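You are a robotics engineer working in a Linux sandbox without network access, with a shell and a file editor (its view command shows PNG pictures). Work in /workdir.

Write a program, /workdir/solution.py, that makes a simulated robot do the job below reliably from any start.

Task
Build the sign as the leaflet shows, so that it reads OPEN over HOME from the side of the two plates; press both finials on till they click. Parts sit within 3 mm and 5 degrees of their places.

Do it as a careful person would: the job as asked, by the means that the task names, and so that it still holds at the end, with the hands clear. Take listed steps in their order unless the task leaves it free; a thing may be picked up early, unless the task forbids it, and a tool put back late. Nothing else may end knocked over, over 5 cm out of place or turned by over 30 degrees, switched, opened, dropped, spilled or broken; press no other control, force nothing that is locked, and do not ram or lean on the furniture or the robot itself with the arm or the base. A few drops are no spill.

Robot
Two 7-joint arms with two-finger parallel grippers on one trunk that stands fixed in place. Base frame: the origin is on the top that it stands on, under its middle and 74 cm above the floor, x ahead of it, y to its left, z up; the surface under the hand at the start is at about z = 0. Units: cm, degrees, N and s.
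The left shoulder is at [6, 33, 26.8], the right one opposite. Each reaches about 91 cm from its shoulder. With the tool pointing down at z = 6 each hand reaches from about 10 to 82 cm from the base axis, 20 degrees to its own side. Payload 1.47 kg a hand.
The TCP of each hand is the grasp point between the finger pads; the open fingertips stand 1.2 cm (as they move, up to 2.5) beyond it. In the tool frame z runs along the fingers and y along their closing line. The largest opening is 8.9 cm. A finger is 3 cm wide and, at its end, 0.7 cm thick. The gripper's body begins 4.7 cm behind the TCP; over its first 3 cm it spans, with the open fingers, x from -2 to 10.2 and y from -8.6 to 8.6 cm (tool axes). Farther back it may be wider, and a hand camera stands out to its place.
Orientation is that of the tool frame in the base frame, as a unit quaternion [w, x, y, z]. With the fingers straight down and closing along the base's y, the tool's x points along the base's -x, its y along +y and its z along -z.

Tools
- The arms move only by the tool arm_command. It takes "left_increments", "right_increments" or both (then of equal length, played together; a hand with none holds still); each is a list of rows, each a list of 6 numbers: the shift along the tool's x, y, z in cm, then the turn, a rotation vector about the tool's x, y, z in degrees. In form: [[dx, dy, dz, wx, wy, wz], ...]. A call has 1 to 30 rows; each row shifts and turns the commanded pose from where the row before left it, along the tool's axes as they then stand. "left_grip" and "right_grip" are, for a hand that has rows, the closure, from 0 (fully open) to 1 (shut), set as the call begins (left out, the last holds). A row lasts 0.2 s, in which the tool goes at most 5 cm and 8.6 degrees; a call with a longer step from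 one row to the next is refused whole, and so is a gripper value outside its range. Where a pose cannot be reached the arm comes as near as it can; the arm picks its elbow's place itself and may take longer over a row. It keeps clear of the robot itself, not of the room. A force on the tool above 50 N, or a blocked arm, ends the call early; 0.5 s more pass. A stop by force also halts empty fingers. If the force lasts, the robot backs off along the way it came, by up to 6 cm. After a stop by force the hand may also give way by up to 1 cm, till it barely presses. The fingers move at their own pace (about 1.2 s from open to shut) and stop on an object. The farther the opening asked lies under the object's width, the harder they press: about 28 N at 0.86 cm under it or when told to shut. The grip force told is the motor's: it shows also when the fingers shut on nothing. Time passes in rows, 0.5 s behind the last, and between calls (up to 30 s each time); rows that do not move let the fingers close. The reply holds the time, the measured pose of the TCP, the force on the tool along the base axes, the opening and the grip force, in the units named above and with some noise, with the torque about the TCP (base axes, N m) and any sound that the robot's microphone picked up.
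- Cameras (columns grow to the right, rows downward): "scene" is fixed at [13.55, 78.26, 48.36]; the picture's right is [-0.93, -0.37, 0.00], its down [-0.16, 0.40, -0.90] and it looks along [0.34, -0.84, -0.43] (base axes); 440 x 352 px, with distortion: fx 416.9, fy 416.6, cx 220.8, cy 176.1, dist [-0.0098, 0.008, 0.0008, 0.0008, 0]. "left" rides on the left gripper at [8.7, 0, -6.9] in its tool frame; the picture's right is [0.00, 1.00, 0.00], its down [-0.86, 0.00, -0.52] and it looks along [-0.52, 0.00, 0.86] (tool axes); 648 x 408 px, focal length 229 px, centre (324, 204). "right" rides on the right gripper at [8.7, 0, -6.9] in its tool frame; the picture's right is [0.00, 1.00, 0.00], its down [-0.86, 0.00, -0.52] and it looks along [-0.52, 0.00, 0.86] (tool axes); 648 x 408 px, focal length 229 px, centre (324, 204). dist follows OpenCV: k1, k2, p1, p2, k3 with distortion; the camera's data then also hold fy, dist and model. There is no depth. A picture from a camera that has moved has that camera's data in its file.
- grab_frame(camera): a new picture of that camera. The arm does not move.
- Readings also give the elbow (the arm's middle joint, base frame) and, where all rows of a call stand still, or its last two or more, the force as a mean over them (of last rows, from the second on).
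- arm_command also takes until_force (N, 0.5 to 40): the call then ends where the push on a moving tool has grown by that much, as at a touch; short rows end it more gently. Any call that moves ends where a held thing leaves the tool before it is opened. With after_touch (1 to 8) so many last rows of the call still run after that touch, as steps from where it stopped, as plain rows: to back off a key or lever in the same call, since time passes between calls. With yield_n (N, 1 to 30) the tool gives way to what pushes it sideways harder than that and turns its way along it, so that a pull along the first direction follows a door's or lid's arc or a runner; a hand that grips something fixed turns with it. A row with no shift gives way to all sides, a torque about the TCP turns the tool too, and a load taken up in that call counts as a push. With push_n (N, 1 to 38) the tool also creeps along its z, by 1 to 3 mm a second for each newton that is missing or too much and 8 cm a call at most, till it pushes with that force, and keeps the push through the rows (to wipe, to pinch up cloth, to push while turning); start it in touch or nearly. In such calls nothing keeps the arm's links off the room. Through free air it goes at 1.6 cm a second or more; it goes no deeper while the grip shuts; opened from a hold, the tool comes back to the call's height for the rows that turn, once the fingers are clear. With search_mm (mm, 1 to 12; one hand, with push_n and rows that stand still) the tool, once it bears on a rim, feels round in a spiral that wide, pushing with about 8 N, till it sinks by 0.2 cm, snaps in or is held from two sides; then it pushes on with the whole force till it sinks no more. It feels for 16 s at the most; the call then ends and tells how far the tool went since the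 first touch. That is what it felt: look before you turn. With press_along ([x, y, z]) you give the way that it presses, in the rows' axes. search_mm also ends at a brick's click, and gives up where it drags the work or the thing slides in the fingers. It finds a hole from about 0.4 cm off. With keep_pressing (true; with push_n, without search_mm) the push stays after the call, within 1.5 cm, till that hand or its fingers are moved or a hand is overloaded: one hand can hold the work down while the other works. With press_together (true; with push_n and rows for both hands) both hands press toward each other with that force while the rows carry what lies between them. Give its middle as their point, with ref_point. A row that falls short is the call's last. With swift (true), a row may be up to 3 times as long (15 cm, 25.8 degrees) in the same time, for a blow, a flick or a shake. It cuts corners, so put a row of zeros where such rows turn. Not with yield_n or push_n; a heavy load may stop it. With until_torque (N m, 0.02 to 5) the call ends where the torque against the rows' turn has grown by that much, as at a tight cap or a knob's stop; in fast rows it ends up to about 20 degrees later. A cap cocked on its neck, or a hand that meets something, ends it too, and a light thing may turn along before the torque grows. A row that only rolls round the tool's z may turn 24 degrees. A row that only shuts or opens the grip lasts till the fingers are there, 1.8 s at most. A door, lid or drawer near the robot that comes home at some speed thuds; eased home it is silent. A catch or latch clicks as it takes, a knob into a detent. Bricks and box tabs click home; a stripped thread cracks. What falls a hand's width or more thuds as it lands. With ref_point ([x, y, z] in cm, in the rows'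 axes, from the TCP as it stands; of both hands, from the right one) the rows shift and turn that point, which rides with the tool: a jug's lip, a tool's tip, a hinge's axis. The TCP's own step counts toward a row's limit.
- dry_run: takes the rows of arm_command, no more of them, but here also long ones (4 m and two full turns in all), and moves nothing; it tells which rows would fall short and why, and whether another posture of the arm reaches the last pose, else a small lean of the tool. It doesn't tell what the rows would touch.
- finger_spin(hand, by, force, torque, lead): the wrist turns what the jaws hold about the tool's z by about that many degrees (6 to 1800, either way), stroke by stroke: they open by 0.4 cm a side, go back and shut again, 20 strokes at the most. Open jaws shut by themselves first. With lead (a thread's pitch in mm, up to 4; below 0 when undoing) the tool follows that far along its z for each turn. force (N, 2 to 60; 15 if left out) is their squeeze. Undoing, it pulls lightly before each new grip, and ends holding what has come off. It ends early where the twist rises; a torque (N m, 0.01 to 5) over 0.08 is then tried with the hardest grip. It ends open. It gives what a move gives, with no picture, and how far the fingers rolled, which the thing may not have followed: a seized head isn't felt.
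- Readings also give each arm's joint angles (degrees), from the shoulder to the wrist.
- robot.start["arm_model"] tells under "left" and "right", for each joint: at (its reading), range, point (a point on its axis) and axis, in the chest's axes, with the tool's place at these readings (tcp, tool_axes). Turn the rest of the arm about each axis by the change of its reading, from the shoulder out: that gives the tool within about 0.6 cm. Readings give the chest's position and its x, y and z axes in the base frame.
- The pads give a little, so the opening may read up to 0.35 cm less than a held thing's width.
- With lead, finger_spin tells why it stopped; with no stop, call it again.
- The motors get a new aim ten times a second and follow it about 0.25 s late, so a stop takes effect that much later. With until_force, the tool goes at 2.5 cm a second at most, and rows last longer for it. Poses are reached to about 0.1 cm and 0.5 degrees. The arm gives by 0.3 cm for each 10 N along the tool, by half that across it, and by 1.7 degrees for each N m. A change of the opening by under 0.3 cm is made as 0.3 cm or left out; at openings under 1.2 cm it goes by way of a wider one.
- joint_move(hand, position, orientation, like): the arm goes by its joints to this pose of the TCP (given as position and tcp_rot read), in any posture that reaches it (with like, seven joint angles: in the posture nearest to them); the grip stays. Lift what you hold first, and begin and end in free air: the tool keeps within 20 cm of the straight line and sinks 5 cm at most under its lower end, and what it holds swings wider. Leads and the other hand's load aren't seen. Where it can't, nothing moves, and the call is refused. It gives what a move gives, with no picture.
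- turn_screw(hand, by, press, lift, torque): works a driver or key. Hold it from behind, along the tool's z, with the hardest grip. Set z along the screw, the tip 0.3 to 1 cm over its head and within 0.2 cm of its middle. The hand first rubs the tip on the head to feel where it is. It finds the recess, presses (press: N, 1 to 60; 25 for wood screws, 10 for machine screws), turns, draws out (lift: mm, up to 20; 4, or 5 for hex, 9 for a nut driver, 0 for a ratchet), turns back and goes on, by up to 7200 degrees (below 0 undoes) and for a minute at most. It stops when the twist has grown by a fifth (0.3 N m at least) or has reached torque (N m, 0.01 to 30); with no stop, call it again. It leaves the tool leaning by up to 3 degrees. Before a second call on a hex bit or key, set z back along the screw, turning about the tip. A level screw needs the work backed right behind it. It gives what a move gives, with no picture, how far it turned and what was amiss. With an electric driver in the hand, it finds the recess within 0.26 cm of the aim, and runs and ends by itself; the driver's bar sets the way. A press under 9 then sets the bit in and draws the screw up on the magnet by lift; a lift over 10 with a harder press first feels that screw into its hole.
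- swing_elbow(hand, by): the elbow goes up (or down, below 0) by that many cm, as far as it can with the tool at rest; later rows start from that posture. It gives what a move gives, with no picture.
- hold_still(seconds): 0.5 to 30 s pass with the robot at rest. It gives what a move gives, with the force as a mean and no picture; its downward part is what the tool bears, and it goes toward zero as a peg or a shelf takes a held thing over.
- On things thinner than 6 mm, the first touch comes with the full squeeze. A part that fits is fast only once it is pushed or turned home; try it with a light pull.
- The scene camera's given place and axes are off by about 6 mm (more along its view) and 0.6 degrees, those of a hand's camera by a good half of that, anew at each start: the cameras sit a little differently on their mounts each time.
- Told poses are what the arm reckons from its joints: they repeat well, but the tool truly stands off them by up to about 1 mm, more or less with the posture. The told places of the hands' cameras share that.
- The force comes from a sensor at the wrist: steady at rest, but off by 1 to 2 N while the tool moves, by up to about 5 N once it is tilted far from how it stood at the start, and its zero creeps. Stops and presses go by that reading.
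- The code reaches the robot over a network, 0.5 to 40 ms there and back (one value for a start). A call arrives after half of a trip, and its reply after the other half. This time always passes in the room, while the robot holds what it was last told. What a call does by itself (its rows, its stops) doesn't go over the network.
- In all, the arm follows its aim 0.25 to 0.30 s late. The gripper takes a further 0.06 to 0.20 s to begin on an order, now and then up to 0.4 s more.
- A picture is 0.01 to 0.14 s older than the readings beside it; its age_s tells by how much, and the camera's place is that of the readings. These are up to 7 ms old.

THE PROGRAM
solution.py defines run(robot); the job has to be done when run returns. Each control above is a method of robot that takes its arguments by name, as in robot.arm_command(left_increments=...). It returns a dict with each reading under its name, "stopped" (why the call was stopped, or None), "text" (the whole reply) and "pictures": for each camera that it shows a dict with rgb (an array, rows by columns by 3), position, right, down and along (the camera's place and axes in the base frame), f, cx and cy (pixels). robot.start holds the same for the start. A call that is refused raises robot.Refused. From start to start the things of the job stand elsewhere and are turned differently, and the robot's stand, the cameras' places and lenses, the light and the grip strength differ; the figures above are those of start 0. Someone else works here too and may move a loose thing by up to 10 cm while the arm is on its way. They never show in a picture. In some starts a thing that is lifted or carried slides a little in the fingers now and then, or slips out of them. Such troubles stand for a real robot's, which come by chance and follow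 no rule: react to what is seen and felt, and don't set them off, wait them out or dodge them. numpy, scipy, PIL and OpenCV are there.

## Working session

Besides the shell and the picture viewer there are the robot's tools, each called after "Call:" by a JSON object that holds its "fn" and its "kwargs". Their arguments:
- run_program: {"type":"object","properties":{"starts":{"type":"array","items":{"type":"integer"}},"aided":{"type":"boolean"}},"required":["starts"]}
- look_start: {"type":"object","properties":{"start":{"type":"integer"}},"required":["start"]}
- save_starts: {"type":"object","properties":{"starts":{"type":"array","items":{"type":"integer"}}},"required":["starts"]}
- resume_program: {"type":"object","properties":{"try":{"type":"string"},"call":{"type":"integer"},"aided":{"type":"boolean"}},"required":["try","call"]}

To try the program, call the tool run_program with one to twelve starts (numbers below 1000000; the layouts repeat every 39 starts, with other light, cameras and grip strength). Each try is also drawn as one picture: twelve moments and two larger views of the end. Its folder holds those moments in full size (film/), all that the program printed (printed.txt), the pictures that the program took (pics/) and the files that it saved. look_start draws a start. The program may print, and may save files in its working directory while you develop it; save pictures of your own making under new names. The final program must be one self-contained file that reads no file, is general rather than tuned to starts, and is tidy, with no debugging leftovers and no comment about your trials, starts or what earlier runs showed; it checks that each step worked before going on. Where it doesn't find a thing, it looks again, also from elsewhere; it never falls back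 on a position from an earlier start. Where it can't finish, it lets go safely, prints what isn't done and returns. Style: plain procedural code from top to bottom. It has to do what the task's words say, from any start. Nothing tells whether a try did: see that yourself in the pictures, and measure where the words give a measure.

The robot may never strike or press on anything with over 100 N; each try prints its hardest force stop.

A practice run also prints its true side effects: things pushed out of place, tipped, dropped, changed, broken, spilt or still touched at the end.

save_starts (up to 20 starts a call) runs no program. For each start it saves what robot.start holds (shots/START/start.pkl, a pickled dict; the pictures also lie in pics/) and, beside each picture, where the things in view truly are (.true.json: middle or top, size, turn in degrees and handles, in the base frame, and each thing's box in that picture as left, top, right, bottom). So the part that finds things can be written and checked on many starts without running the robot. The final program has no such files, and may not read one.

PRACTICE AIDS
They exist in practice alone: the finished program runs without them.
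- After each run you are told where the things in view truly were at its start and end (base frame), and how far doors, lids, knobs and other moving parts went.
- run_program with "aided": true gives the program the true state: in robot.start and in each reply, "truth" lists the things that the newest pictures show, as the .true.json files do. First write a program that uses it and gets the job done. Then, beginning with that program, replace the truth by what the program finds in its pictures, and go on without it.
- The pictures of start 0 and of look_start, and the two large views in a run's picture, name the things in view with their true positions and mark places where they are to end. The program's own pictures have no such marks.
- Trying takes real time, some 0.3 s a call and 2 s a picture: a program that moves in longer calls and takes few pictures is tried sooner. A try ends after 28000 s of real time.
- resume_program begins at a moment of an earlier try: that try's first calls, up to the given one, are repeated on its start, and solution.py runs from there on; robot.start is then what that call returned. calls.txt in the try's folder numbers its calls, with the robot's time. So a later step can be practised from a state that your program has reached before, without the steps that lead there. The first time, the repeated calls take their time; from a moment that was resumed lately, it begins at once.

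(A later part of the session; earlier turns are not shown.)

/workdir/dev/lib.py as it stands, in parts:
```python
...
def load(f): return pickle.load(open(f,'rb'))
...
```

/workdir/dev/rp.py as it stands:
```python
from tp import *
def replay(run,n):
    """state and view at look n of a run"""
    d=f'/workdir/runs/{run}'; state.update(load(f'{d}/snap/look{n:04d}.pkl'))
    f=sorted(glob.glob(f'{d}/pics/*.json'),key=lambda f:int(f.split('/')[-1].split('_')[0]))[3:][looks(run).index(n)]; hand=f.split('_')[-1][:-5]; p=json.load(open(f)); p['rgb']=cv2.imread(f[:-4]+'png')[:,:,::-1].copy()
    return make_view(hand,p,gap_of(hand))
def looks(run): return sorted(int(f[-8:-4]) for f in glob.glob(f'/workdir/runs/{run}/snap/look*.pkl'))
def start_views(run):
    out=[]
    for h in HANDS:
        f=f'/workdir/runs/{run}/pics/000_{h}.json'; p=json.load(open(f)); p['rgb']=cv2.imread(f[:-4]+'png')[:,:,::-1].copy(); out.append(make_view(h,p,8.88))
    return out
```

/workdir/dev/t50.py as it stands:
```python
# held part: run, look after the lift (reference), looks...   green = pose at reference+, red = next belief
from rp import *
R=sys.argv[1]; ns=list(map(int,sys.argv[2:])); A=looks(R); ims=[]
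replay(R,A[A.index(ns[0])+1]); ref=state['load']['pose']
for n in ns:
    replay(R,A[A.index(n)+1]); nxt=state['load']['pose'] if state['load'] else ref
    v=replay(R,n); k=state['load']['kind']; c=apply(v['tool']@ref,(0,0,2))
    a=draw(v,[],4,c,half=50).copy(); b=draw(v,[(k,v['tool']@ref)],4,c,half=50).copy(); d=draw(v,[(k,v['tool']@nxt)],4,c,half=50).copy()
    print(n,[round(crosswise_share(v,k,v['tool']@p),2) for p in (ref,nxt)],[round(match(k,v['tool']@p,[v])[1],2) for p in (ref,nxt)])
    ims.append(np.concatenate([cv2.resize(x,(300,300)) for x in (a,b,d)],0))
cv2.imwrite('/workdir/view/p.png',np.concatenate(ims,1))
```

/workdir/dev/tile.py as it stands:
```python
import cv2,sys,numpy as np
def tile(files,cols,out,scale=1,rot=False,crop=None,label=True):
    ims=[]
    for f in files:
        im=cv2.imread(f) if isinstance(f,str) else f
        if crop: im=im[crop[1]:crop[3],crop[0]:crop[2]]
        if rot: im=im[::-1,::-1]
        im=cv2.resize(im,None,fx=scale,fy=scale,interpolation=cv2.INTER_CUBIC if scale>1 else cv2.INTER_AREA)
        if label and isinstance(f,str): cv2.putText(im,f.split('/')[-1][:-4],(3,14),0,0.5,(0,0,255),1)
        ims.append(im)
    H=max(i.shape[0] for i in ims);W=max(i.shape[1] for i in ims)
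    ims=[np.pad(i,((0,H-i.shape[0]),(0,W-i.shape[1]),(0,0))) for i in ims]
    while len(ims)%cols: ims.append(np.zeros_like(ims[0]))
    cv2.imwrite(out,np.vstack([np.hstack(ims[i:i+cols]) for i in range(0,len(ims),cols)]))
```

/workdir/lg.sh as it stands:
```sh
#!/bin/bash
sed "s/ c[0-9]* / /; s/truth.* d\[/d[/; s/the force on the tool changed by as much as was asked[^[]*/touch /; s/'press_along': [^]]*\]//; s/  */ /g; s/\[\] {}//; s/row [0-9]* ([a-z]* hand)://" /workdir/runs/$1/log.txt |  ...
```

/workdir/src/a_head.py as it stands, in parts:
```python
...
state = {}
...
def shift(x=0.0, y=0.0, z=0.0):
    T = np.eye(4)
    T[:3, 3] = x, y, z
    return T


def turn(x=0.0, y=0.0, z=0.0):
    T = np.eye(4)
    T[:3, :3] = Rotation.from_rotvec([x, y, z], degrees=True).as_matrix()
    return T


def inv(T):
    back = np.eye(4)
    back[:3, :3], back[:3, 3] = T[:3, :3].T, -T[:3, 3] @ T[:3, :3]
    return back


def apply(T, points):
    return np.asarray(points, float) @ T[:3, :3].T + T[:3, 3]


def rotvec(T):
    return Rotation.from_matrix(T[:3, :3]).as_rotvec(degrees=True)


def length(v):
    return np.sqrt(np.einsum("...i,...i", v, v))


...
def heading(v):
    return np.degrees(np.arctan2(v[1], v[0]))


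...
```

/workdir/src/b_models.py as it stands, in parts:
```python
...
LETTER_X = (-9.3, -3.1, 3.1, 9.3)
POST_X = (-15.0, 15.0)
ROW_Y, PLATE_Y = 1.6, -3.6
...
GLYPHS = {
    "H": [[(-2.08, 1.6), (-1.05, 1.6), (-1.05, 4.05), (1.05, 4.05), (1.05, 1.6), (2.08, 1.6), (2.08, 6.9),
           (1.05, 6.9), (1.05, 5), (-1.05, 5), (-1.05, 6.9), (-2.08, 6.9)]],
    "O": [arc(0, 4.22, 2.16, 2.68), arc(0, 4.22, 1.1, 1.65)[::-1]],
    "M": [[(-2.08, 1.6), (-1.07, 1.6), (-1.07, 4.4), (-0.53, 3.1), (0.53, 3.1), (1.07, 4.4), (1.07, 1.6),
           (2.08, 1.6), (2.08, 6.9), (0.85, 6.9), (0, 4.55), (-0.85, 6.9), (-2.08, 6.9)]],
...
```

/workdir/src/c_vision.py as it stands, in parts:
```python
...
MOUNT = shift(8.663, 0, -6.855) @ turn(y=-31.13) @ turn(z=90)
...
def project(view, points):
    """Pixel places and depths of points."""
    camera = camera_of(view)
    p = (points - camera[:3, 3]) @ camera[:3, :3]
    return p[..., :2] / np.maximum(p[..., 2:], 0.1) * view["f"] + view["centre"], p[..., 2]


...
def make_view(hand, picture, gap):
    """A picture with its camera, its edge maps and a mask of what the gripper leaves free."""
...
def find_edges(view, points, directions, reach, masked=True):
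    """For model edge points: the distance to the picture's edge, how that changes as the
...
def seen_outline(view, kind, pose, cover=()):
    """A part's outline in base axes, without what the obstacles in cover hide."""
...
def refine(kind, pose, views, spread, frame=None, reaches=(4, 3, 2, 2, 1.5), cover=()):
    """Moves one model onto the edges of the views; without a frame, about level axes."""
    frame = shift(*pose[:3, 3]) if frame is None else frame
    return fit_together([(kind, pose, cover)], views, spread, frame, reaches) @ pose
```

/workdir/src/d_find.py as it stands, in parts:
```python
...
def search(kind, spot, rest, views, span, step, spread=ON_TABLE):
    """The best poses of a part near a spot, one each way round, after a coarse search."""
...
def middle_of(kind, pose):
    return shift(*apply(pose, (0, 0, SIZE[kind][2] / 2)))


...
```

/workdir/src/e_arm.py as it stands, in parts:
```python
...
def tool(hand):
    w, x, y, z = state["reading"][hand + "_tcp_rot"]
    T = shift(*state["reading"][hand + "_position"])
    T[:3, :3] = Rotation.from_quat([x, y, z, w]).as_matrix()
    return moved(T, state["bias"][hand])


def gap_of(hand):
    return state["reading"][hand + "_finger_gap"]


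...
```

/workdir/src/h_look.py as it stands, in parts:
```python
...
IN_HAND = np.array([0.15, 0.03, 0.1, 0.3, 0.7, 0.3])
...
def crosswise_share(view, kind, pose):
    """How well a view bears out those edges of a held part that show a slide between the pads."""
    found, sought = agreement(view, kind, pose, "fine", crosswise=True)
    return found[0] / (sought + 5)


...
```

View /workdir/view/p.png

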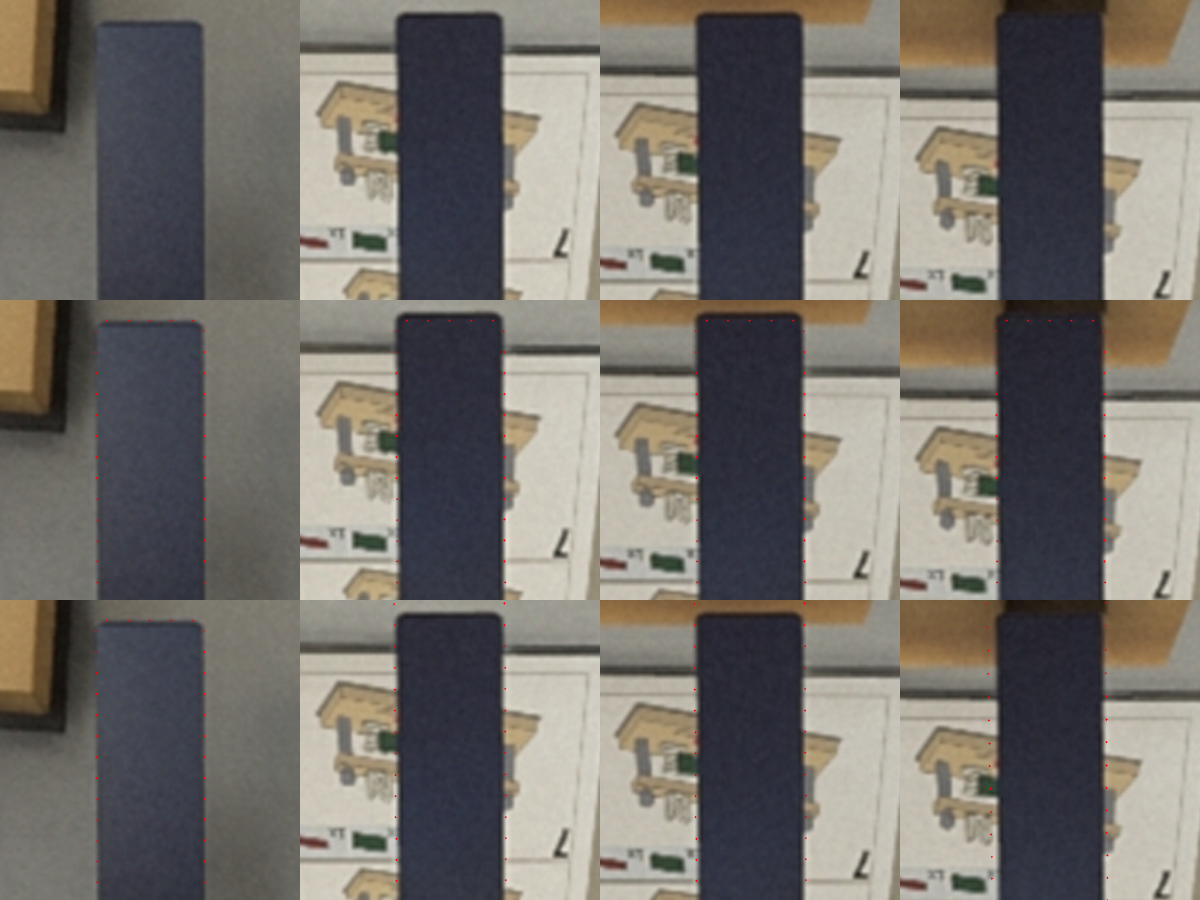

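```bash
cd /workdir/dev && export OMP_NUM_THREADS=1 OPENBLAS_NUM_THREADS=1 && cat > t51.py <<'E'
from rp import *
R='030_start65'
v=replay(R,166); ld=state['load']; kind=ld['kind']
expected,pads=v['tool']@ld['pose'],v['tool']@shift(z=1.5)
for reaches in ((3,),(3,2),(3,2,2,1.5),(4,3,2,2,1.5)):
    p=refine(kind,expected,[v],IN_HAND,pads,reaches); d=inv(pads)@p@inv(expected)@pads
    print(reaches,d[:3,3],rotvec(d),crosswise_share(v,kind,p))
P,D=seen_outline(v,kind,expected); pts,dist,rate,w=find_edges(v,P,D,3)
px,_=project(v,pts)
for a,b,c in zip(px,dist,w): print(a.round(1),round(b,2),round(c,2))
for a in np.arange(-1.5,1.6,.25):
    p=pads@turn(y=a)@inv(pads)@expected; print(a,round(crosswise_share(v,kind,p),2),end='; ')
E
python3 t51.py
```

```text
(3,) [0.112 0.009 0.008] [ 0.024 -0.003 -0.085] 0.2876130338134872
(3, 2) [0.13  0.009 0.03 ] [ 0.024 -0.085 -0.08 ] 0.3019155568514993
(3, 2, 2, 1.5) [0.127 0.008 0.053] [ 0.028 -0.086 -0.082] 0.4036449183798843
(4, 3, 2, 2, 1.5) [0.117 0.006 0.119] [ 0.029  0.037 -0.074] 0.6811889156388138
[297.2 113.9] -0.42 0.86
[297.2 120.9] -0.2 0.84
[297.3 127.9] 0.1 0.87
[297.3 135. ] 0.05 0.86
[297.3 142. ] 0.08 0.87
[297.4 148.9] 0.11 0.8
[297.4 155.9] 0.03 0.88
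[297.5 162.9] 0.1 0.88
[297.5 169.9] 0.13 0.9
[297.6 176.8] 0.04 0.89
[297.6 183.8] -0.0 0.9
[297.7 190.7] 0.05 0.88
[297.7 197.7] -0.01 0.85
[297.7 204.6] -0.08 0.85
[297.8 211.5] 0.31 0.85
[297.8 218.4] 0.34 0.84
[329.6 110.3] -2.78 0.92
[322.4 110.3] -2.88 0.93
[315.2 110.3] -2.85 0.93
[308.  110.3] 0.35 0.23
[300.8 110.4] -2.89 0.93
[330.3 297.1] 0.57 0.02
[323.2 297.1] 1.68 0.25
[316.1 297.2] 1.43 0.26
[309.  297.2] 2.44 0.25
[333.2 113.8] 0.04 0.86
[333.3 120.8] -0.09 0.85
[333.3 127.8] -0.01 0.88
[333.3 134.8] -0.05 0.87
[333.3 141.8] -0.02 0.87
[333.4 148.8] -0.01 0.88
[333.4 155.8] 0.03 0.81
[333.4 162.8] -0.03 0.83
[333.4 169.8] 0.01 0.79
[333.4 176.7] -0.04 0.89
[333.5 183.7] -0.06 0.9
[333.5 190.6] -0.07 0.89
[333.5 197.5] -0.04 0.89
[333.5 204.4] -0.04 0.88
[333.6 211.4] -0.07 0.89
[333.6 218.3] -0.1 0.89
[324.8 299.5] 1.28 0.79
[324.8 305.4] 1.03 0.76
[324.9 311.4] 0.85 0.76
[324.9 317.3] 0.98 0.75
[324.9 323.2] 1.15 0.75
[324.9 329.1] 1.34 0.76
[325. 335.] 1.34 0.75
[325.  340.9] 0.71 0.74
[325.  346.8] 0.54 0.73
[308.4 299.8] -0.77 0.77
[308.4 305.7] -0.48 0.73
[308.4 311.7] -0.62 0.71
[308.5 317.6] -0.17 0.67
[308.5 323.5] -0.03 0.67
[308.5 329.5] -0.05 0.65
[308.6 335.4] -0.0 0.65
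[308.6 341.3] -0.04 0.65
[308.6 347.2] 0.24 0.63
[309.2 350.8] 0.89 0.54
[311.7 354.8] 1.25 0.38
[315.7 356.8] 1.13 0.15
[320. 356.] 0.53 0.2
[323.4 352.8] 0.63 0.66
[325.  348.1] 0.01 0.72
-1.5 -0.19; -1.25 -0.14; -1.0 -0.09; -0.75 -0.03; -0.5 0.01; -0.25 0.03; 0.0 0.05; 0.25 0.06; 0.5 0.09; 0.75 0.12; 1.0 0.13; 1.25 0.16; 1.5 0.19; 
```

```bash
cd /workdir/dev && export OMP_NUM_THREADS=1 OPENBLAS_NUM_THREADS=1 && (cd ..; ./lg.sh 030_start65 150 | awk '$1>=510 && $1<=548' | grep -v see_sign); python3 t50.py 030_start65 519 523 525 527 533
```

```text
513 t1344 still_there True O 0.77 [21.18 41.18 0. ] d[ 0.02 0.12 -0.05] yaw -40.0 tilt 0
515 t1346 still_there True O 0.69 [21.11 41.21 -0. ] d[ 0.09 0.09 -0.05] yaw -40.0 tilt 0
517 t1350 still_there True O 0.58 [21.14 41.2 0. ] d[ 0.06 0.1 -0.05] yaw -40.0 tilt 0
520 t1355 see_held 0.57 moved [-0.06 0. -0.01][-0. -0. -0.] d[ 0.15 0.05 -0.04] yaw -40.0 tilt 0
520 t1355 take O True
523 t1362 see_held 0.58 moved [0.05 0. 0.54][-0.1 -0. -0. ] SLID d[0.04 0.23 0.09] yaw 89.0 tilt 3
524 t1362 arm_command r {'until_force': 5} stop: None [40.22, 6.33, 21.51] F [0.9, -1.0, 1.7] gap 1.4 
525 t1364 see_held 0.51 moved [0. 0. 0.][-0. -0. -0.] d[0.06 0.25 0.07] yaw 89.0 tilt 3
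526 t1364 arm_command r {'until_force': 5} stop: None [40.21, 6.41, 20.57] F [1.1, -0.8, 1.7] gap 1.4 
527 t1366 see_held 0.57 moved [-0.09 0.01 0.08][-0.1 3.9 0. ] SLID d[0.11 0.63 0.16] yaw 89.0 tilt 3
528 t1366 arm_command r {'until_force': 5} stop: None [40.19, 7.0, 20.28] F [0.9, -1.0, 3.6] gap 1.4 
529 t1368 arm_command r {'until_force': 5} stop:  touch [40.2, 7.01, 20.28] F [1.3, -1.5, 2.9] gap 1.4 [] {'stopped in row 4 (right hand)': "the force
529 t1370 above [-0.02 0.03 1.72]
529 t1370 note_touch False
529 t1370 above [-0.02 0.03 1.72]
530 t1370 arm_command r {'push_n': 8, 'search_mm': 3, } stop: None [40.28, 7.16, 20.06] F [0.8, -2.9, 10.7] gap 1.4 [] {'the right tool went since the
530 t1387 above [0.06 0.18 1.5 ]
530 t1387 feel_in False
533 t1390 see_held 0.64 moved [ 0.39 0. -0.35][ 0. -0.1 -0. ] SLID d[0.07 0.2 0.05] yaw 90.0 tilt 2
534 t1390 arm_command r {'until_force': 5} stop: None [40.16, 6.39, 21.3] F [1.3, -1.4, 1.7] gap 1.4 
535 t1392 see_held 0.46 moved [0. 0. 0.][-0. 0. 0.] d[0.12 0.24 0.02] yaw 90.0 tilt 2
536 t1392 arm_command r {'until_force': 5} stop: None [40.18, 6.31, 20.46] F [1.3, -1.5, 1.8] gap 1.4 
537 t1394 see_held 0.45 moved [-0.39 -0.02 0.29][ 0. 0.1 -0.1] SLID d[0.12 0.69 0.11] yaw 90.0 tilt 2
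538 t1394 arm_command r {'until_force': 5} stop: None [40.27, 6.87, 20.12] F [1.3, -1.7, 1.8] gap 1.4 
539 t1396 arm_command r {'until_force': 5} stop:  touch [40.29, 6.9, 20.1] F [1.5, -1.3, 2.0] gap 1.4 [] {'stopped in row 4 (right hand)': "the force 
539 t1398 above [0.05 0.11 1.65]
539 t1398 note_touch False
539 t1398 above [0.05 0.11 1.65]
540 t1398 arm_command r {'push_n': 8, 'search_mm': 3, } stop: None [40.13, 6.77, 19.84] F [1.6, -1.3, 11.3] gap 1.4 [] {'the right tool went since the
540 t1416 above [-0.11 -0.02 1.39]
540 t1416 feel_in False
543 t1418 see_held 0.75 moved [ 0.69 0.01 -0.64][-0. 3.8 0.1] SLID d[0.1 0.16 0.02] yaw 90.0 tilt 2
544 t1418 arm_command r {'until_force': 5} stop: None [40.29, 6.32, 21.15] F [1.6, -1.3, 2.0] gap 1.4 
545 t1421 see_held 0.74 moved [-0. 0. 0.][ 0. 0. -0.] d[0.12 0.24 0.08] yaw 89.0 tilt 2
546 t1421 arm_command r {'until_force': 5} stop: None [40.25, 6.32, 20.23] F [1.5, -1.6, 2.2] gap 1.4 
547 t1423 see_held 0.39 moved [ 0. -0. 0.][ 0. -0. 0.] d[0.15 0.21 0.06] yaw 90.0 tilt 2
548 t1423 arm_command r {'until_force': 5} stop: None [40.26, 6.29, 19.89] F [1.3, -1.4, 1.9] gap 1.4 Traceback (most recent call last):
  File "/workdir/dev/t50.py", line 4, in <module>
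    replay(R,A[A.index(ns[0])+1]); ref=state['load']['pose']
               ~~~~~~~^^^^^^^
ValueError: 519 is not in list
```

View /workdir/view/p.png

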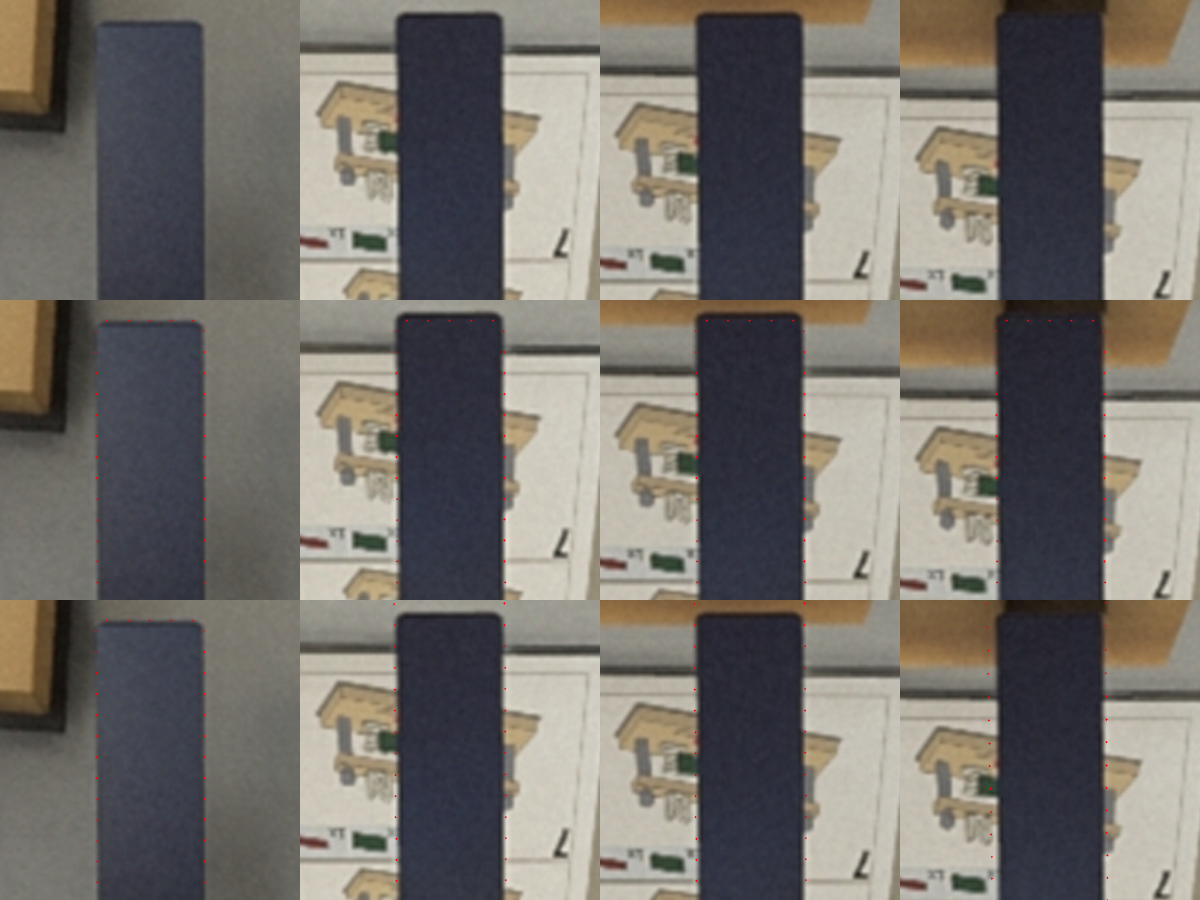

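```bash
cd /workdir/dev && export OMP_NUM_THREADS=1 OPENBLAS_NUM_THREADS=1 && cat > t52.py <<'E'
# collect held-look sequences -> /workdir/dev/held/*.pkl
from rp import *
import os
os.makedirs('held',exist_ok=True)
for d in sorted(glob.glob('/workdir/runs/0*_start*')):
    R=d.split('/')[-1]
    if not R[:3] in sys.argv[1:]: continue
    A=looks(R); pics=sorted(glob.glob(f'{d}/pics/*.json'),key=lambda f:int(f.split('/')[-1].split('_')[0]))[3:]
    if len(pics)!=len(A): print(R,'pics',len(pics),len(A))
    seqs=[]; last=None
    for n,f in zip(A,pics):
        s=load(f'{d}/snap/look{n:04d}.pkl'); ld=s['load']
        if not ld or not s.get('tr'): last=None; continue
        hand=ld['hand']
        if abs(s['reading'][hand+'_finger_gap']-ld['width'])>0.6: last=None; continue
        state.update(s); T=tool(hand); c=middle_of(ld['kind'],T@ld['pose'])[:3,3]
        t=min(s['tr'],key=lambda t:length(np.array(t['centre'])-c))
        e=dict(n=n,f=f,hand=hand,gap=gap_of(hand),truth=t,pose=ld['pose'],cam=s['camera_error'],kind=ld['kind'],origin=ld['origin'])
        if last is None or not np.allclose(last['origin'],e['origin']): seqs.append([])
        seqs[-1].append(e); last=e
    pickle.dump(seqs,open(f'held/{R}.pkl','wb')); print(R,len(seqs),sum(map(len,seqs)))
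E
python3 t52.py 026 027 028 029 030
```

```text
026_start60 0 0
026_start61 0 0
026_start62 0 0
026_start63 0 0
026_start64 0 0
026_start65 0 0
026_start66 0 0
026_start67 0 0
027_start67 pics 13 15
027_start67 0 0
028_start67 pics 8 10
028_start67 0 0
029_start55 30 80
029_start64 36 94
030_start60 7 20
030_start61 22 79
030_start62 3 12
030_start63 18 66
030_start65 pics 183 182
030_start65 13 60
030_start66 19 80
030_start67 16 63
030_start68 15 61
030_start69 20 70
030_start70 16 65
030_start71 17 67
030_start72 0 0
```

```bash
cd /workdir/dev && export OMP_NUM_THREADS=1 OPENBLAS_NUM_THREADS=1 && cat > t53.py <<'E'
from lib import *
def vw(e):
    state['camera_error']=e['cam']; p=json.load(open(e['f'])); p['rgb']=cv2.imread(e['f'][:-4]+'png')[:,:,::-1].copy()
    return make_view(e['hand'],p,e['gap'])
def toolof(e):
    p=json.load(open(e['f'])); told=np.eye(4); told[:3,:3]=np.c_[p["right"],p["down"],p["along"]]; told[:3,3]=p['position']; return told@inv(MOUNT)
def err(e,T,pose):
    P=T@pose; d=np.array(e['truth']['centre'])-middle_of(e['kind'],P)[:3,3]
    return d,e['truth']['tilt']-np.degrees(np.arccos(np.clip(P[2,2],-1,1)))
if __name__=='__main__':
  for f in sorted(glob.glob('held/*.pkl')):
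    for s in load(f):
        out=[]
        for e in s:
            T=toolof(e); d,t=err(e,T,s[0]['pose']); dt=d@T[:3,:3]
            out.append((e['n'],dt[0],dt[2],t,T[2,:3]))
        if max(max(np.hypot(o[1],o[2])/0.33,abs(o[3])/2.6*(s[0]['kind']!='finial')) for o in out)>1:
            print(f[5:-4],s[0]['kind'],'down',-out[0][4].round(1)[[0,2]],-out[-1][4].round(1)[[0,2]],' '.join(f"{o[0]}:({o[1]:.1f},{o[2]:.1f},{o[3]:.0f})" for o in out[:7]))
E
python3 t53.py
```

```text
029_start55 finial down [-0.  1.] [1.  0.1] 500:(-0.2,-0.0,-0) 505:(-0.3,0.3,1) 507:(-0.2,0.4,0) 509:(-0.2,0.3,1)
029_start55 P down [-0.7  0.7] [0.7 0.7] 694:(0.2,0.2,2) 696:(-0.2,0.2,2)
029_start64 M down [-0.3  1. ] [-0.3  1. ] 311:(0.0,-0.2,4) 313:(-0.2,-0.1,4)
030_start61 E down [0.5 0.9] [0.5 0.9] 147:(-0.0,-0.0,0) 149:(0.1,-0.1,-0) 151:(0.0,-0.0,0) 153:(0.1,-0.0,-1) 159:(0.1,-0.1,3) 161:(0.1,-0.1,2) 163:(0.0,-0.1,3)
030_start65 post down [-0.5  0.9] [0.9 0.4] 162:(0.1,0.1,-0) 166:(0.1,0.3,1) 168:(0.1,0.3,0) 170:(0.1,0.3,0) 176:(-0.0,0.2,-2) 178:(0.0,0.2,-1) 180:(-0.0,0.2,-1)
030_start65 O down [0.5 0.9] [0.6 0.8] 520:(0.0,-0.0,0) 523:(0.1,0.3,3) 525:(0.2,0.3,3) 527:(0.2,0.3,3) 533:(0.2,0.2,-2) 535:(0.3,0.2,-2) 537:(0.2,0.2,-2)
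030_start66 P down [0.3 1. ] [0.3 0.9] 340:(-0.1,0.0,-0) 343:(-0.1,0.0,1) 345:(-0.1,-0.0,0) 347:(-0.1,-0.0,0) 353:(0.1,-0.2,10) 355:(0.0,-0.3,11) 357:(0.0,-0.3,10)
030_start66 P down [-0.  1.] [-0.1  1. ] 441:(-0.1,0.0,0) 444:(-0.4,0.4,4) 446:(-0.4,0.4,-5) 448:(-0.3,0.4,-5) 454:(-0.3,0.3,-2) 456:(-0.3,0.4,-2) 458:(-0.3,0.4,-2)
030_start70 P down [-0.  1.] [-0.1  1. ] 433:(-0.1,0.0,-0) 438:(-0.2,0.8,3) 440:(-0.1,0.7,3) 442:(-0.2,0.7,3) 447:(-0.2,0.7,3) 449:(-0.2,0.7,-3) 451:(-0.2,0.7,-3)
030_start70 N down [-0.3  1. ] [-0.3  1. ] 508:(-0.1,-0.0,0) 512:(-0.3,0.2,0) 514:(-0.3,0.2,-1) 516:(-0.3,0.1,-2)
```

```bash
cd /workdir && ./lg.sh 030_start61 150 | awk '$1>=140 && $1<=200' | cut -c1-150 | grep -v "until_force': 5} stop: None"; echo; ./lg.sh 030_start66 150 | awk '$1>=338 && $1<=372' | cut -c1-150| grep -v "until_force': 5} stop: None"
```

```text
140 t316 still_there True E 0.79 [ 2.46 -48.16 -0. ] d[ 0.14 -0.14 -0.05] yaw -162.0 tilt 0
142 t317 still_there True E 0.71 [ 2.51 -48.14 -0. ] d[ 0.09 -0.16 -0.05] yaw -162.0 tilt 0
144 t320 still_there True E 0.67 [ 2.49 -48.13 -0. ] d[ 0.11 -0.17 -0.05] yaw -162.0 tilt 0
147 t323 see_held 0.57 moved [-0.08 0. 0.01][-0. -0.1 -0. ] d[-0.01 -0.19 -0.03] yaw -162.0 tilt 0
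147 t323 take E True
149 t326 see_held 0.62 moved [-0. 0. -0.01][-0. -0. -0.] d[ 0.12 -0.19 -0.05] yaw -90.0 tilt 0
149 t326 see_sign 0.97 of 738 [ 0.09 -0.03 -0.01][ 0. -0. 0.1]
151 t327 see_held 0.60 moved [0. 0. 0.][ 0. -0. 0.] d[ 0.1 -0.1 -0.05] yaw -90.0 tilt 0
151 t327 see_sign 0.97 of 720 [ 0. -0. 0.04][ 0. -0. -0.1]
153 t328 see_held 0.58 moved [ 0. -0. 0.][-0. 0. -0.] d[ 0.04 -0.16 -0.04] yaw -90.0 tilt 0
153 t328 see_sign 0.97 of 834 [-0.01 0.03 0.01][ 0. -0. 0.]
155 t329 arm_command r {'until_force': 5} stop:  touch [31.51, -51.18, 9.59] F [-0.1, 0.1, -1.3] gap 1.41 [] {'stopped in row 3 (right hand)': "the fo
155 t331 above [ 0.02 -0.03 1.6 ]
155 t331 note_touch False
155 t331 above [ 0.02 -0.03 1.6 ]
156 t331 arm_command r {'push_n': 8, 'search_mm': 3, } stop:  it sank and bears again, or is held from two sides; the com [31.23, -51.5, 9.47] F [1.3,
156 t339 above [-0.26 -0.35 1.48]
156 t339 feel_in False
159 t341 see_held 0.60 moved [ 0.03 -0.01 -0.01][ 0. -0.1 -0. ] d[ 0.04 -0.17 -0.04] yaw -90.0 tilt 3
159 t341 see_sign 0.97 of 724 [-0.01 -0.02 0.04][-0. -0. -0.]
161 t342 see_held 0.60 moved [0. 0. 0.][0. 0. 0.] d[ 0.11 -0.14 0.04] yaw -90.0 tilt 3
161 t342 see_sign 0.97 of 723 [0.01 0. 0. ][ 0. -0. -0.]
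163 t344 see_held 0.57 moved [-0. 0. 0.][-0. 0. 0.] d[ 0.11 -0.13 0.06] yaw -90.0 tilt 3
163 t344 see_sign 0.97 of 847 [-0.04 0. 0. ][ 0. -0. -0.1]
165 t345 arm_command r {'until_force': 5} stop:  touch [31.48, -51.08, 9.44] F [0.1, 0.4, -1.3] gap 1.41 [] {'stopped in row 4 (right hand)': "the for
165 t346 above [-0.01 0.01 1.42]
165 t346 note_touch False
165 t346 above [-0.01 0.01 1.42]
166 t346 arm_command r {'push_n': 8, 'search_mm': 3, } stop:  it sank and bears again, or is held from two sides; the com [31.71, -50.43, 8.87] F [-0.
166 t357 above [0.22 0.66 0.85]
166 t357 feel_in False
169 t359 see_held 0.64 moved [ 0.28 0.05 -1.05][-0.1 0.4 0.2] SLID d[ 0.1 0.41 -0.49] yaw -90.0 tilt 12
169 t359 see_sign 0.97 of 734 [0.04 0. 0.02][-0. -0. 0.1]
171 t361 see_held 0.66 moved [ 0. -0. 0.][ 0. -0. 0.] d[ 0.11 0.35 -0.46] yaw -90.0 tilt 11
171 t361 see_sign 0.97 of 748 [ 0. -0.03 0.01][ 0. -0. 0.]
173 t362 see_held 0.67 moved [ 0. -0. 0.][-0. -0. 0.] d[ 0.08 0.43 -0.48] yaw -90.0 tilt 11
173 t362 see_sign 0.97 of 767 [0.01 0.03 0.01][ 0. -0. 0.]
175 t364 arm_command r {'until_force': 5} stop:  touch [31.51, -50.37, 8.84] F [0.6, 0.6, -1.4] gap 1.41 [] {'stopped in row 2 (right hand)': "the for
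175 t365 above [-0.02 0.03 1.6 ]
175 t365 note_touch False
175 t365 above [-0.02 0.03 1.6 ]
176 t365 arm_command r {'push_n': 8, 'search_mm': 3, } stop:  it sank and bears again, or is held from two sides; the com [31.48, -49.9, 8.31] F [0.3,
176 t371 above [-0.05 0.5 1.07]
176 t371 feel_in False
181 t381 see_held 0.58 moved [ 0.24 -0.02 -0.2 ][ 0.1 7.6 -0.1] SLID d[-0.15 -0.1 -0.31] yaw 30.0 tilt 17
183 t382 arm_command r {'until_force': 3} stop:  touch [40.17, -9.97, 6.4] F [0.6, -1.9, -0.3] gap 1.41 [] {'stopped in row 3 (right hand)': "the forc
185 t386 put_down True
185 t386 give_up_load None
185 t386 plan_carry E right cost 0.1 grip [0. 0. 6.19][-180. -0. -0.] out [0. 0. 8.]
185 t386 plan_carry E right cost 11.5 grip [-0. -0. 5.67][-127.3 -127.3 -0. ] out [0. 0. 8.]
188 t399 still_there True E 0.72 [40.51 -9.68 0. ] d[-0.01 -0.02 -0.05] yaw 30.0 tilt 0
190 t400 still_there True E 0.60 [40.49 -9.68 0. ] d[ 0.01 -0.02 -0.05] yaw 30.0 tilt 0
192 t403 still_there True E 0.56 [40.49 -9.69 0. ] d[ 0.01 -0.01 -0.05] yaw 30.0 tilt 0
195 t406 see_held 0.77 moved [-0.01 -0. -0.03][ 0. -0.2 0. ] d[-0.02 -0.03 -0.04] yaw 30.0 tilt 0
195 t406 take E True
198 t411 see_held 0.83 moved [-0. 0.01 -0.01][-0. -0.1 0. ] d[ 0.04 -0.11 0.01] yaw -90.0 tilt 1
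198 t411 see_sign 0.96 of 724 [-0.08 0.03 0.02][ 0. 0. -0.]
200 t412 see_held 0.77 moved [0. 0. 0.][-0. 0. 0.] d[ 0.04 -0.04 -0.06] yaw -90.0 tilt 1
200 t412 see_sign 0.97 of 751 [0.04 0.01 0.02][ 0.1 -0. 0. ]

340 t647 see_held 0.75 moved [-0.02 -0. 0.01][ 0. -0.2 -0. ] d[-0.06 0.08 -0.01] yaw 138.0 tilt 0
340 t647 take P True
343 t651 see_held 0.81 moved [-0.01 0. 0. ][ 0. -0.2 -0. ] d[-0.1 0.09 0.01] yaw 94.0 tilt 1
343 t651 see_sign 0.83 of 1012 [-0.01 -0.03 -0. ][-0.1 -0.1 0.1]
345 t654 see_held 0.72 moved [ 0. -0. -0.][0. 0. 0.] d[-0.1 0.08 0.07] yaw 94.0 tilt 0
345 t654 see_sign 0.82 of 1085 [ 0. -0.01 0.01][-0.1 -0. -0. ]
347 t655 see_held 0.52 moved [ 0. -0. 0.][ 0. -0. 0.] d[-0.13 0.1 0.04] yaw 94.0 tilt 1
347 t655 see_sign 0.83 of 1131 [ 0. 0. -0.][-0.1 0. -0. ]
349 t656 arm_command r {'until_force': 5} stop:  touch [41.15, -5.53, 19.56] F [0.3, -0.5, 0.5] gap 1.4 [] {'stopped in row 5 (right hand)': "the forc
349 t658 above [-0.02 0.05 1.53]
349 t658 note_touch False
349 t658 above [-0.02 0.05 1.53]
350 t658 arm_command r {'push_n': 8, 'search_mm': 3, } stop: None [41.34, -5.38, 19.01] F [-1.3, 0.8, 8.2] gap 1.4 [] {'the right tool went since the 
350 t675 above [0.17 0.2 0.98]
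350 t675 feel_in False
353 t677 see_held 0.40 moved [ 0. 0.01 -0.11][-0. 0.2 0. ] d[-0.04 -0.16 0.1 ] yaw 94.0 tilt 11
353 t677 see_sign 0.84 of 996 [-0.01 0.02 -0.01][-0.2 -0. 0. ]
355 t679 see_held 0.35 moved [-0. 0. 0.][0. 0. 0.] d[-0.08 -0.09 0.15] yaw 94.0 tilt 11
355 t679 see_sign 0.84 of 1075 [ 0.02 -0.02 0.03][-0.1 0. -0. ]
357 t680 see_held 0.38 moved [-0. 0. -0.][ 0. -0. -0.] d[-0.09 -0.11 0.16] yaw 94.0 tilt 11
357 t680 see_sign 0.86 of 1136 [-0.03 -0. 0.01][-0.1 0. 0. ]
359 t681 arm_command r {'until_force': 5} stop:  touch [41.28, -5.57, 19.06] F [0.0, -0.8, 0.9] gap 1.4 [] {'stopped in row 6 (right hand)': "the forc
359 t683 above [0.05 0. 1.17]
359 t683 note_touch True
359 t683 feel_in False
362 t685 see_held 0.77 moved [ 0.62 -0.07 -1.05][ 0.1 4.1 -0.3] SLID d[-0.18 0.98 -1.1 ] yaw 94.0 tilt 11
362 t685 see_sign 0.84 of 1022 [ 0.01 -0.01 -0.02][-0.1 -0. -0. ]
364 t687 see_held 0.42 moved [-0. 0. 0.][-0. -0. -0.] d[-0.24 1.06 -1.06] yaw 94.0 tilt 7
364 t687 see_sign 0.85 of 1083 [ 0.02 0.03 -0. ][ 0. 0. -0.]
365 t687 arm_command r {'until_force': 5} stop:  touch [41.09, -4.59, 19.6] F [0.3, -1.0, 0.9] gap 1.4 [] {'stopped in row 2 (right hand)': "the force
366 t689 see_held 0.47 moved [ 0. -0. 0.][ 0. -0. 0.] d[-0.2 1.04 -1.05] yaw 94.0 tilt 7
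366 t689 see_sign 0.89 of 1000 [-0.01 -0. -0.01][-0.1 -0. 0. ]
367 t689 arm_command r {'until_force': 5} stop:  touch [41.15, -4.58, 19.6] F [-0.1, -0.7, 0.8] gap 1.4 [] {'stopped in row 3 (right hand)': "the forc
368 t690 arm_command r {'until_force': 5} stop:  touch [41.19, -4.58, 19.6] F [0.1, -0.6, 0.9] gap 1.4 [] {'stopped in row 4 (right hand)': "the force
368 t692 above [0.08 0.01 2.91]
368 t692 note_touch False
368 t692 above [0.08 0.01 2.91]
369 t692 arm_command r {'push_n': 8, 'search_mm': 3, } stop: None [41.28, -4.34, 19.57] F [-1.0, -2.9, 9.5] gap 1.4 [] {'the right tool went since the
369 t709 above [0.17 0.25 2.88]
369 t709 feel_in False
```

```bash
cd /workdir/dev && export OMP_NUM_THREADS=1 OPENBLAS_NUM_THREADS=1 && cat > t54.py <<'E'
# true lateral miss at the last look of each feel_in
from lib import *
import re
rows=[]
for d in sorted(glob.glob('/workdir/runs/030_start*')):
    L=open(d+'/log.txt').read().split('\n')
    try: calls=load(d+'/calls.pkl')
    except: continue
    last=None;k=None
    for i,l in enumerate(L):
        if ' see_held ' in l: last=int(l.split()[0]); first=True
        m=re.search(r' above \[(.*?)\]',l)
        if m and first and last:
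            first=False; a=np.array(m.group(1).split(),float)
            s=load(f'{d}/snap/look{last:04d}.pkl'); ld=s['load']
            if ld['kind'] not in GLYPHS and ld['kind']!='post': continue
            state.update(s); T=tool(ld['hand']); c=middle_of(ld['kind'],T@ld['pose'])[:3,3]
            t=min(s['tr'],key=lambda t:length(np.array(t['centre'])-c))
            nm='letter rail' if c[2]>12 else 'sign plinth'; b=[x for x in s['tr'] if x['name']==nm]
            if not b: continue
            b=b[0]; est=s['parts'][int(nm!='sign plinth')]['pose']
            B=shift(*b['centre'][:2])@turn(z=heading(est[:3,0])); p=apply(inv(B),t['centre'])
            xs=np.array(LETTER_X+POST_X); ex=p[0]-xs[abs(xs-p[0]).argmin()]; ey=p[1]-(ROW_Y if nm=='sign plinth' else 0)
            # tool motion from look to the touch
            n=int(l.split()[0]); m2=[x for x in L[:i] if 'until_force' in x][-1]; pos=np.array(re.search(r'\[([-\d., ]+)\] F',m2).group(1).split(','),float)
            mv=(pos+s['bias'][ld['hand']]-a*(1,1,0)-T[:3,3])@B[:3,:3]
            rows.append((d[-2:],last,ld['kind'],nm[-4:],ex+mv[0],ey+mv[1],t['tilt'],a[2],*(a@B[:3,:3])[:2]))
ok=[r for r in rows if r[7]<0.7]; print(len(rows),len(ok),'sd',np.std([r[4:6] for r in ok],0),'mean',np.mean([r[4:6] for r in ok],0))
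print('ok extremes',sorted(round(abs(r[4]),2) for r in ok)[-8:],sorted(round(abs(r[5]),2) for r in ok)[-8:])
print('tool shift',np.std([r[8:10] for r in ok],0))
for r in rows:
    if r[7]>=0.7: print(r[:4],np.round(r[4:8],2))
E
python3 t54.py
```

```text
115 66 sd [0.077 0.055] mean [ 0.001 -0.013]
ok extremes [0.13, 0.13, 0.14, 0.14, 0.14, 0.15, 0.15, 0.2] [0.1, 0.1, 0.1, 0.11, 0.12, 0.14, 0.14, 0.14]
tool shift [0.04  0.043]
('60', 45, 'H', 'inth') [ 0.1  -0.06  0.    1.41]
('60', 160, 'M', 'inth') [-0.01  0.09  1.    1.53]
('60', 186, 'E', 'inth') [-0.13 -0.02  1.    1.44]
('61', 45, 'H', 'inth') [0.09 0.04 1.   1.46]
('61', 104, 'O', 'inth') [ 0.11 -0.02  0.    1.57]
('61', 129, 'M', 'inth') [0.09 0.04 0.   1.54]
('61', 153, 'E', 'inth') [0.17 0.01 0.   1.6 ]
('61', 163, 'E', 'inth') [0.13 0.05 3.   1.42]
('61', 173, 'E', 'inth') [-0.39  0.04 11.    1.6 ]
('61', 230, 'post', 'inth') [ 0.05 -0.01  1.    1.58]
('61', 558, 'N', 'rail') [-0.06  0.06  1.    1.48]
('63', 109, 'O', 'inth') [0.15 0.   0.   1.52]
('63', 142, 'M', 'inth') [0.12 0.03 1.   1.54]
('63', 405, 'P', 'rail') [0.21 0.05 0.   1.24]
('65', 170, 'post', 'inth') [-0.07  0.47  1.    1.31]
('65', 180, 'post', 'inth') [-0.1   1.01  2.    1.14]
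('65', 190, 'post', 'inth') [-0.04  1.28  3.    0.97]
('65', 527, 'O', 'rail') [-0.87 -0.02  3.    1.72]
('65', 537, 'O', 'rail') [-0.58  0.02  2.    1.65]
('66', 46, 'H', 'inth') [ 0.01 -0.01  1.    1.48]
('66', 106, 'M', 'inth') [-0.05  0.04  1.    1.44]
('66', 135, 'E', 'inth') [0.01 0.01 0.   1.51]
('66', 209, 'post', 'inth') [0.01 0.04 1.   1.58]
('66', 347, 'P', 'rail') [-0.09  0.03  1.    1.53]
('66', 357, 'P', 'rail') [-0.26  0.05 11.    1.17]
('66', 366, 'P', 'rail') [0.9  0.04 7.   2.91]
('66', 448, 'P', 'rail') [-0.22  0.04  0.    1.45]
('66', 458, 'P', 'rail') [-0.02  0.01  3.    1.35]
('67', 77, 'O', 'inth') [0.  0.  0.  1.5]
('67', 206, 'post', 'inth') [-0.02  0.05  0.    1.54]
('67', 356, 'E', 'rail') [-0.1  -0.    1.    1.75]
('68', 46, 'H', 'inth') [-0.08 -0.1   0.    1.48]
('68', 75, 'O', 'inth') [-0.13 -0.02  1.    1.48]
('68', 99, 'M', 'inth') [-0.12 -0.06  1.    1.48]
('68', 124, 'E', 'inth') [-0.11 -0.02  0.    1.45]
('68', 286, 'O', 'rail') [ 0.01 -0.08  4.    1.35]
('69', 57, 'H', 'inth') [-0.02 -0.01  1.    1.47]
('69', 84, 'O', 'inth') [ 0.18 -0.02  1.    1.37]
('69', 219, 'post', 'inth') [ 0.03 -0.01  0.    1.52]
('69', 486, 'P', 'rail') [-0.08  0.    1.    1.5 ]
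('70', 148, 'H', 'inth') [0.12 0.01 0.   1.49]
('70', 180, 'O', 'inth') [0.14 0.03 0.   1.41]
('70', 206, 'M', 'inth') [0.15 0.06 0.   1.65]
('70', 442, 'P', 'rail') [0.16 0.02 3.   2.13]
('70', 451, 'P', 'rail') [-0.1   0.02  1.    1.37]
('71', 49, 'H', 'inth') [ 0.1  -0.03  0.    1.45]
('71', 107, 'M', 'inth') [-0.09  0.03  1.    1.43]
('71', 382, 'E', 'rail') [-0.17 -0.03  0.    1.61]
('71', 392, 'E', 'rail') [0.4  0.1  0.   1.38]
```

```bash
cd /workdir && for r in 030_start6{0,1,3,5,6,7,8,9} 030_start7{0,1}; do python3 - $r <<'E'
import sys,re
L=open(f'/workdir/runs/{sys.argv[1]}/log.txt').read().split('\n'); out=[]
for i,l in enumerate(L):
    if '=== STEP' in l: k=l.split()[-1]
    if 'search_mm' in l:
        t0=int(l.split()[1][1:]); t1=int(L[i+1].split()[1][1:]); a=re.search(r'above \[(.*?)\]',L[i+1]); 
        why=re.search(r'stop: (.{0,14})',l).group(1).strip()[:9]
        out.append(f"{l.split()[0]}{k}:{t1-t0}s {'/'.join(a.group(1).split()) if a else 'x'} {why if not why.startswith('it sank') else ''}")
print(sys.argv[1][-2:],' | '.join(out))
E
done; grep -h -A12 "^#156 " runs/030_start61/texts.txt | cut -c1-400 | head -20
```

```text
60 48H:18s 0.01/0.12/-0.07 None [40. | 163M:3s 0.01/-0.01/0.01 row 2 (ri | 189E:18s -0.01/-0.16/-0.05 None [40.
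61 48H:5s -0.03/0.19/-0. row 2 (ri | 107O:19s 0./0.14/-0.05 None [31. | 132M:4s 0.02/0.1/0. row 2 (ri | 156E:8s -0.26/-0.35/1.48 row 2 (ri | 166E:11s 0.22/0.66/0.85 row 2 (ri | 176E:6s -0.05/0.5/1.07 row 2 (ri | 233post:3s -0.1/-0.1/0.33 row 2 (ri | 561N:18s 0.07/0.17/0. None [31.
63 112O:3s 0.01/0.08/-0.03 row 2 (le | 145M:6s -0.01/0.13/-0.04 row 2 (le
65 173post:17s 0.03/0.21/1.25 None [38. | 183post:18s -0.15/-0.01/1.03 None [38. | 193post:17s -0.19/-0.31/0.88 None [38. | 530O:17s 0.06/0.18/1.5 None [40. | 540O:18s -0.11/-0.02/1.39 None [40.
66 49H:19s -0.04/0.13/0.05 None [40. | 109M:18s -0.05/-0.05/-0.02 None [41. | 138E:3s -0.01/0.04/0.04 row 2 (le | 212post:4s 0.07/-0.01/-0.08 row 2 (ri | 350P:17s 0.17/0.2/0.98 None [41. | 369P:17s 0.17/0.25/2.88 None [41. | 451P:17s -0.01/-0.04/1.31 None [41.
67 80O:4s 0.04/0.01/0.01 row 2 (ri | 209post:19s -0.22/0.04/0.06 None [40. | 359E:17s 0.03/0.12/1.76 None [38.
68 49H:3s -0.01/0.07/0.01 row 2 (le | 78O:3s -0.03/0.05/-0.04 row 2 (le | 102M:3s -0.07/0.16/-0.03 row 2 (le | 127E:8s -0.18/0.04/-0.01 row 2 (le
69 60H:3s -0.03/0.1/-0. row 2 (le | 222post:3s 0.07/-0.01/0.02 row 2 (le | 489P:18s 0.28/-0.19/-0.03 None [40.
70 151H:3s 0./0.07/-0.02 row 2 (le | 183O:3s -0.01/0.09/-0.09 row 2 (le | 209M:4s -0.04/0.13/0.06 row 2 (le
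71 52H:18s 0.03/0.16/-0.01 None [40. | 110M:3s 0./-0.04/-0.06 row 2 (ri | 385E:17s -0.02/0.07/1.52 None [40.
#156 arm_command
clock: 338.9
left_position: [24.36, 54.85, 39.82]
left_tcp_rot: [0.0, 0.951, 0.309, 0.001]
left_contact_force: [-0.8, 0.2, -0.4]
left_mean force: [-0.75, 0.12, -0.37]
left_moment: [-0.03, -0.12, 0.0]
left_finger_gap: 8.89
left_grasp_force: 0.0
left_joint angles: [-47.8, -35.1, -1.3, 120.1, -0.8, 94.9, -13.0]
left_elbow: [-2.49, 23.79, 53.8]
right_position: [31.23, -51.5, 9.47]
right_tcp_rot: [-0.188, 0.69, -0.678, -0.17]
```

```bash
cd /workdir && cat mkx.sh; cat dev/x1.py | head -40; ./lg.sh 030_start71 130 | awk '$1>=30 && $1<=56'; grep -A14 "^#51 " runs/030_start71/texts.txt | tail -3; grep -A32 "^#51 " runs/030_start71/texts.txt | grep -E "right_(contact|mean|moment)|stopped"
```

```text
#!/bin/bash
# usage: mkx.sh run snapfile call experiment.py
cd /workdir; cat src/*.py dev/hooks.py $4 > solution.py
python3 -c "print('RESUME_CALL, RESUME =',$3,',',repr(open('runs/$1/snap/$2.pkl','rb').read()))" >> solution.py
cat >> solution.py <<'X'
def run(robot):
    state.update(pickle.loads(RESUME)); state.update(robot=_R(robot), reading=robot.start); _n[0] = RESUME_CALL
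    try: experiment()
    except Exception: print(traceback.format_exc()[-900:])
    L("END"); _snap("snap/end.pkl"); pickle.dump(_calls, open("calls.pkl", "wb"))
X
python3 -m py_compile solution.py
def experiment():
    steps = leaflet_steps(); step = steps[13]; part, hand = state["load"]["part"], state["load"]["hand"]
    glide(hand, moved(tool(hand), 2 * UP), 1.0)
    seat = insert(step)
    print(confirm(part, step["base"], seat, hand), _build(steps[14]))
32 t78 locate 15v m0 N[40.1 24.4 -0. ]0.57/239
32 t78 === STEP 1 H
32 t78 plan_carry H left cost 0.8 grip [-0.18 0. 6.51][ -0. 165. 0.] out [0. 0. 8.]
35 t92 still_there True H 0.60 [28.57 29.2 -0. ] d[ 0.13 0. -0.05] yaw -176.0 tilt 0
37 t93 still_there True H 0.63 [28.52 29.2 -0. ] d[ 0.18 0. -0.05] yaw -176.0 tilt 0
39 t95 still_there True H 0.71 [28.46 29.22 -0. ] d[ 0.24 -0.02 -0.05] yaw -176.0 tilt 0
42 t99 see_held 0.81 moved [ 0.01 -0. -0.02][ 0. -0.1 0. ] d[ 0.18 -0.01 0.02] yaw -176.0 tilt 0
42 t99 take H True
45 t103 see_held 0.65 moved [-0.01 0.01 -0. ][ 0. -0.1 0. ] d[ 0.03 -0.07 -0.01] yaw 87.0 tilt 0
45 t103 see_sign 0.97 of 934 [ 0.12 0.05 -0.02][-0. 0. -0.]
46 t103 arm_command l {'until_force': 5} stop: None [40.38, 4.1, 10.78] F [0.2, -0.1, 0.2] gap 1.39 
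47 t104 see_held 0.69 moved [ 0. 0. -0.][0. 0. 0.] d[ 0.06 -0.02 -0.04] yaw 87.0 tilt 0
47 t104 see_sign 0.97 of 981 [-0.02 0.02 -0.01][-0. 0. 0.]
48 t104 arm_command l {'until_force': 5} stop: None [40.33, 4.13, 9.88] F [-0.1, 0.0, -0.1] gap 1.39 
49 t106 see_held 0.73 moved [ 0. -0. 0.][-0. 0. -0.] d[ 0.01 -0.05 0.01] yaw 87.0 tilt 0
49 t106 see_sign 0.97 of 1001 [ 0.01 0.01 -0.04][-0. 0. 0.]
50 t106 arm_command l {'until_force': 5} stop: None [40.32, 4.17, 9.68] F [0.0, 0.1, -0.2] gap 1.39 
51 t106 arm_command l {'until_force': 5} stop:  touch [40.35, 4.22, 9.36] F [0.0, 0.5, -0.3] gap 1.39 [] {'stopped in row 4 (left 
51 t108 above [-0. 0.08 1.45]
51 t108 note_touch False
51 t108 above [-0. 0.08 1.45]
52 t108 arm_command l {'push_n': 8, 'search_mm': 3, } stop: None [40.38, 4.3, 7.9] F [-3.9, 1.2, 9.3] gap 1.39 [] {'the left tool 
52 t126 above [ 0.03 0.16 -0.01]
52 t126 feel_in True
right_contact_force: [0.0, 0.4, 0.2]
right_moment: [-0.07, 0.0, 0.01]
right_finger_gap: 8.87
right_contact_force: [0.0, 0.4, 0.2]
right_moment: [-0.07, 0.0, 0.01]
stopped in row 4 (left hand): the force on the tool changed by as much as was asked; the commanded pose now lies on the row's line, as far along as the tool got
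```

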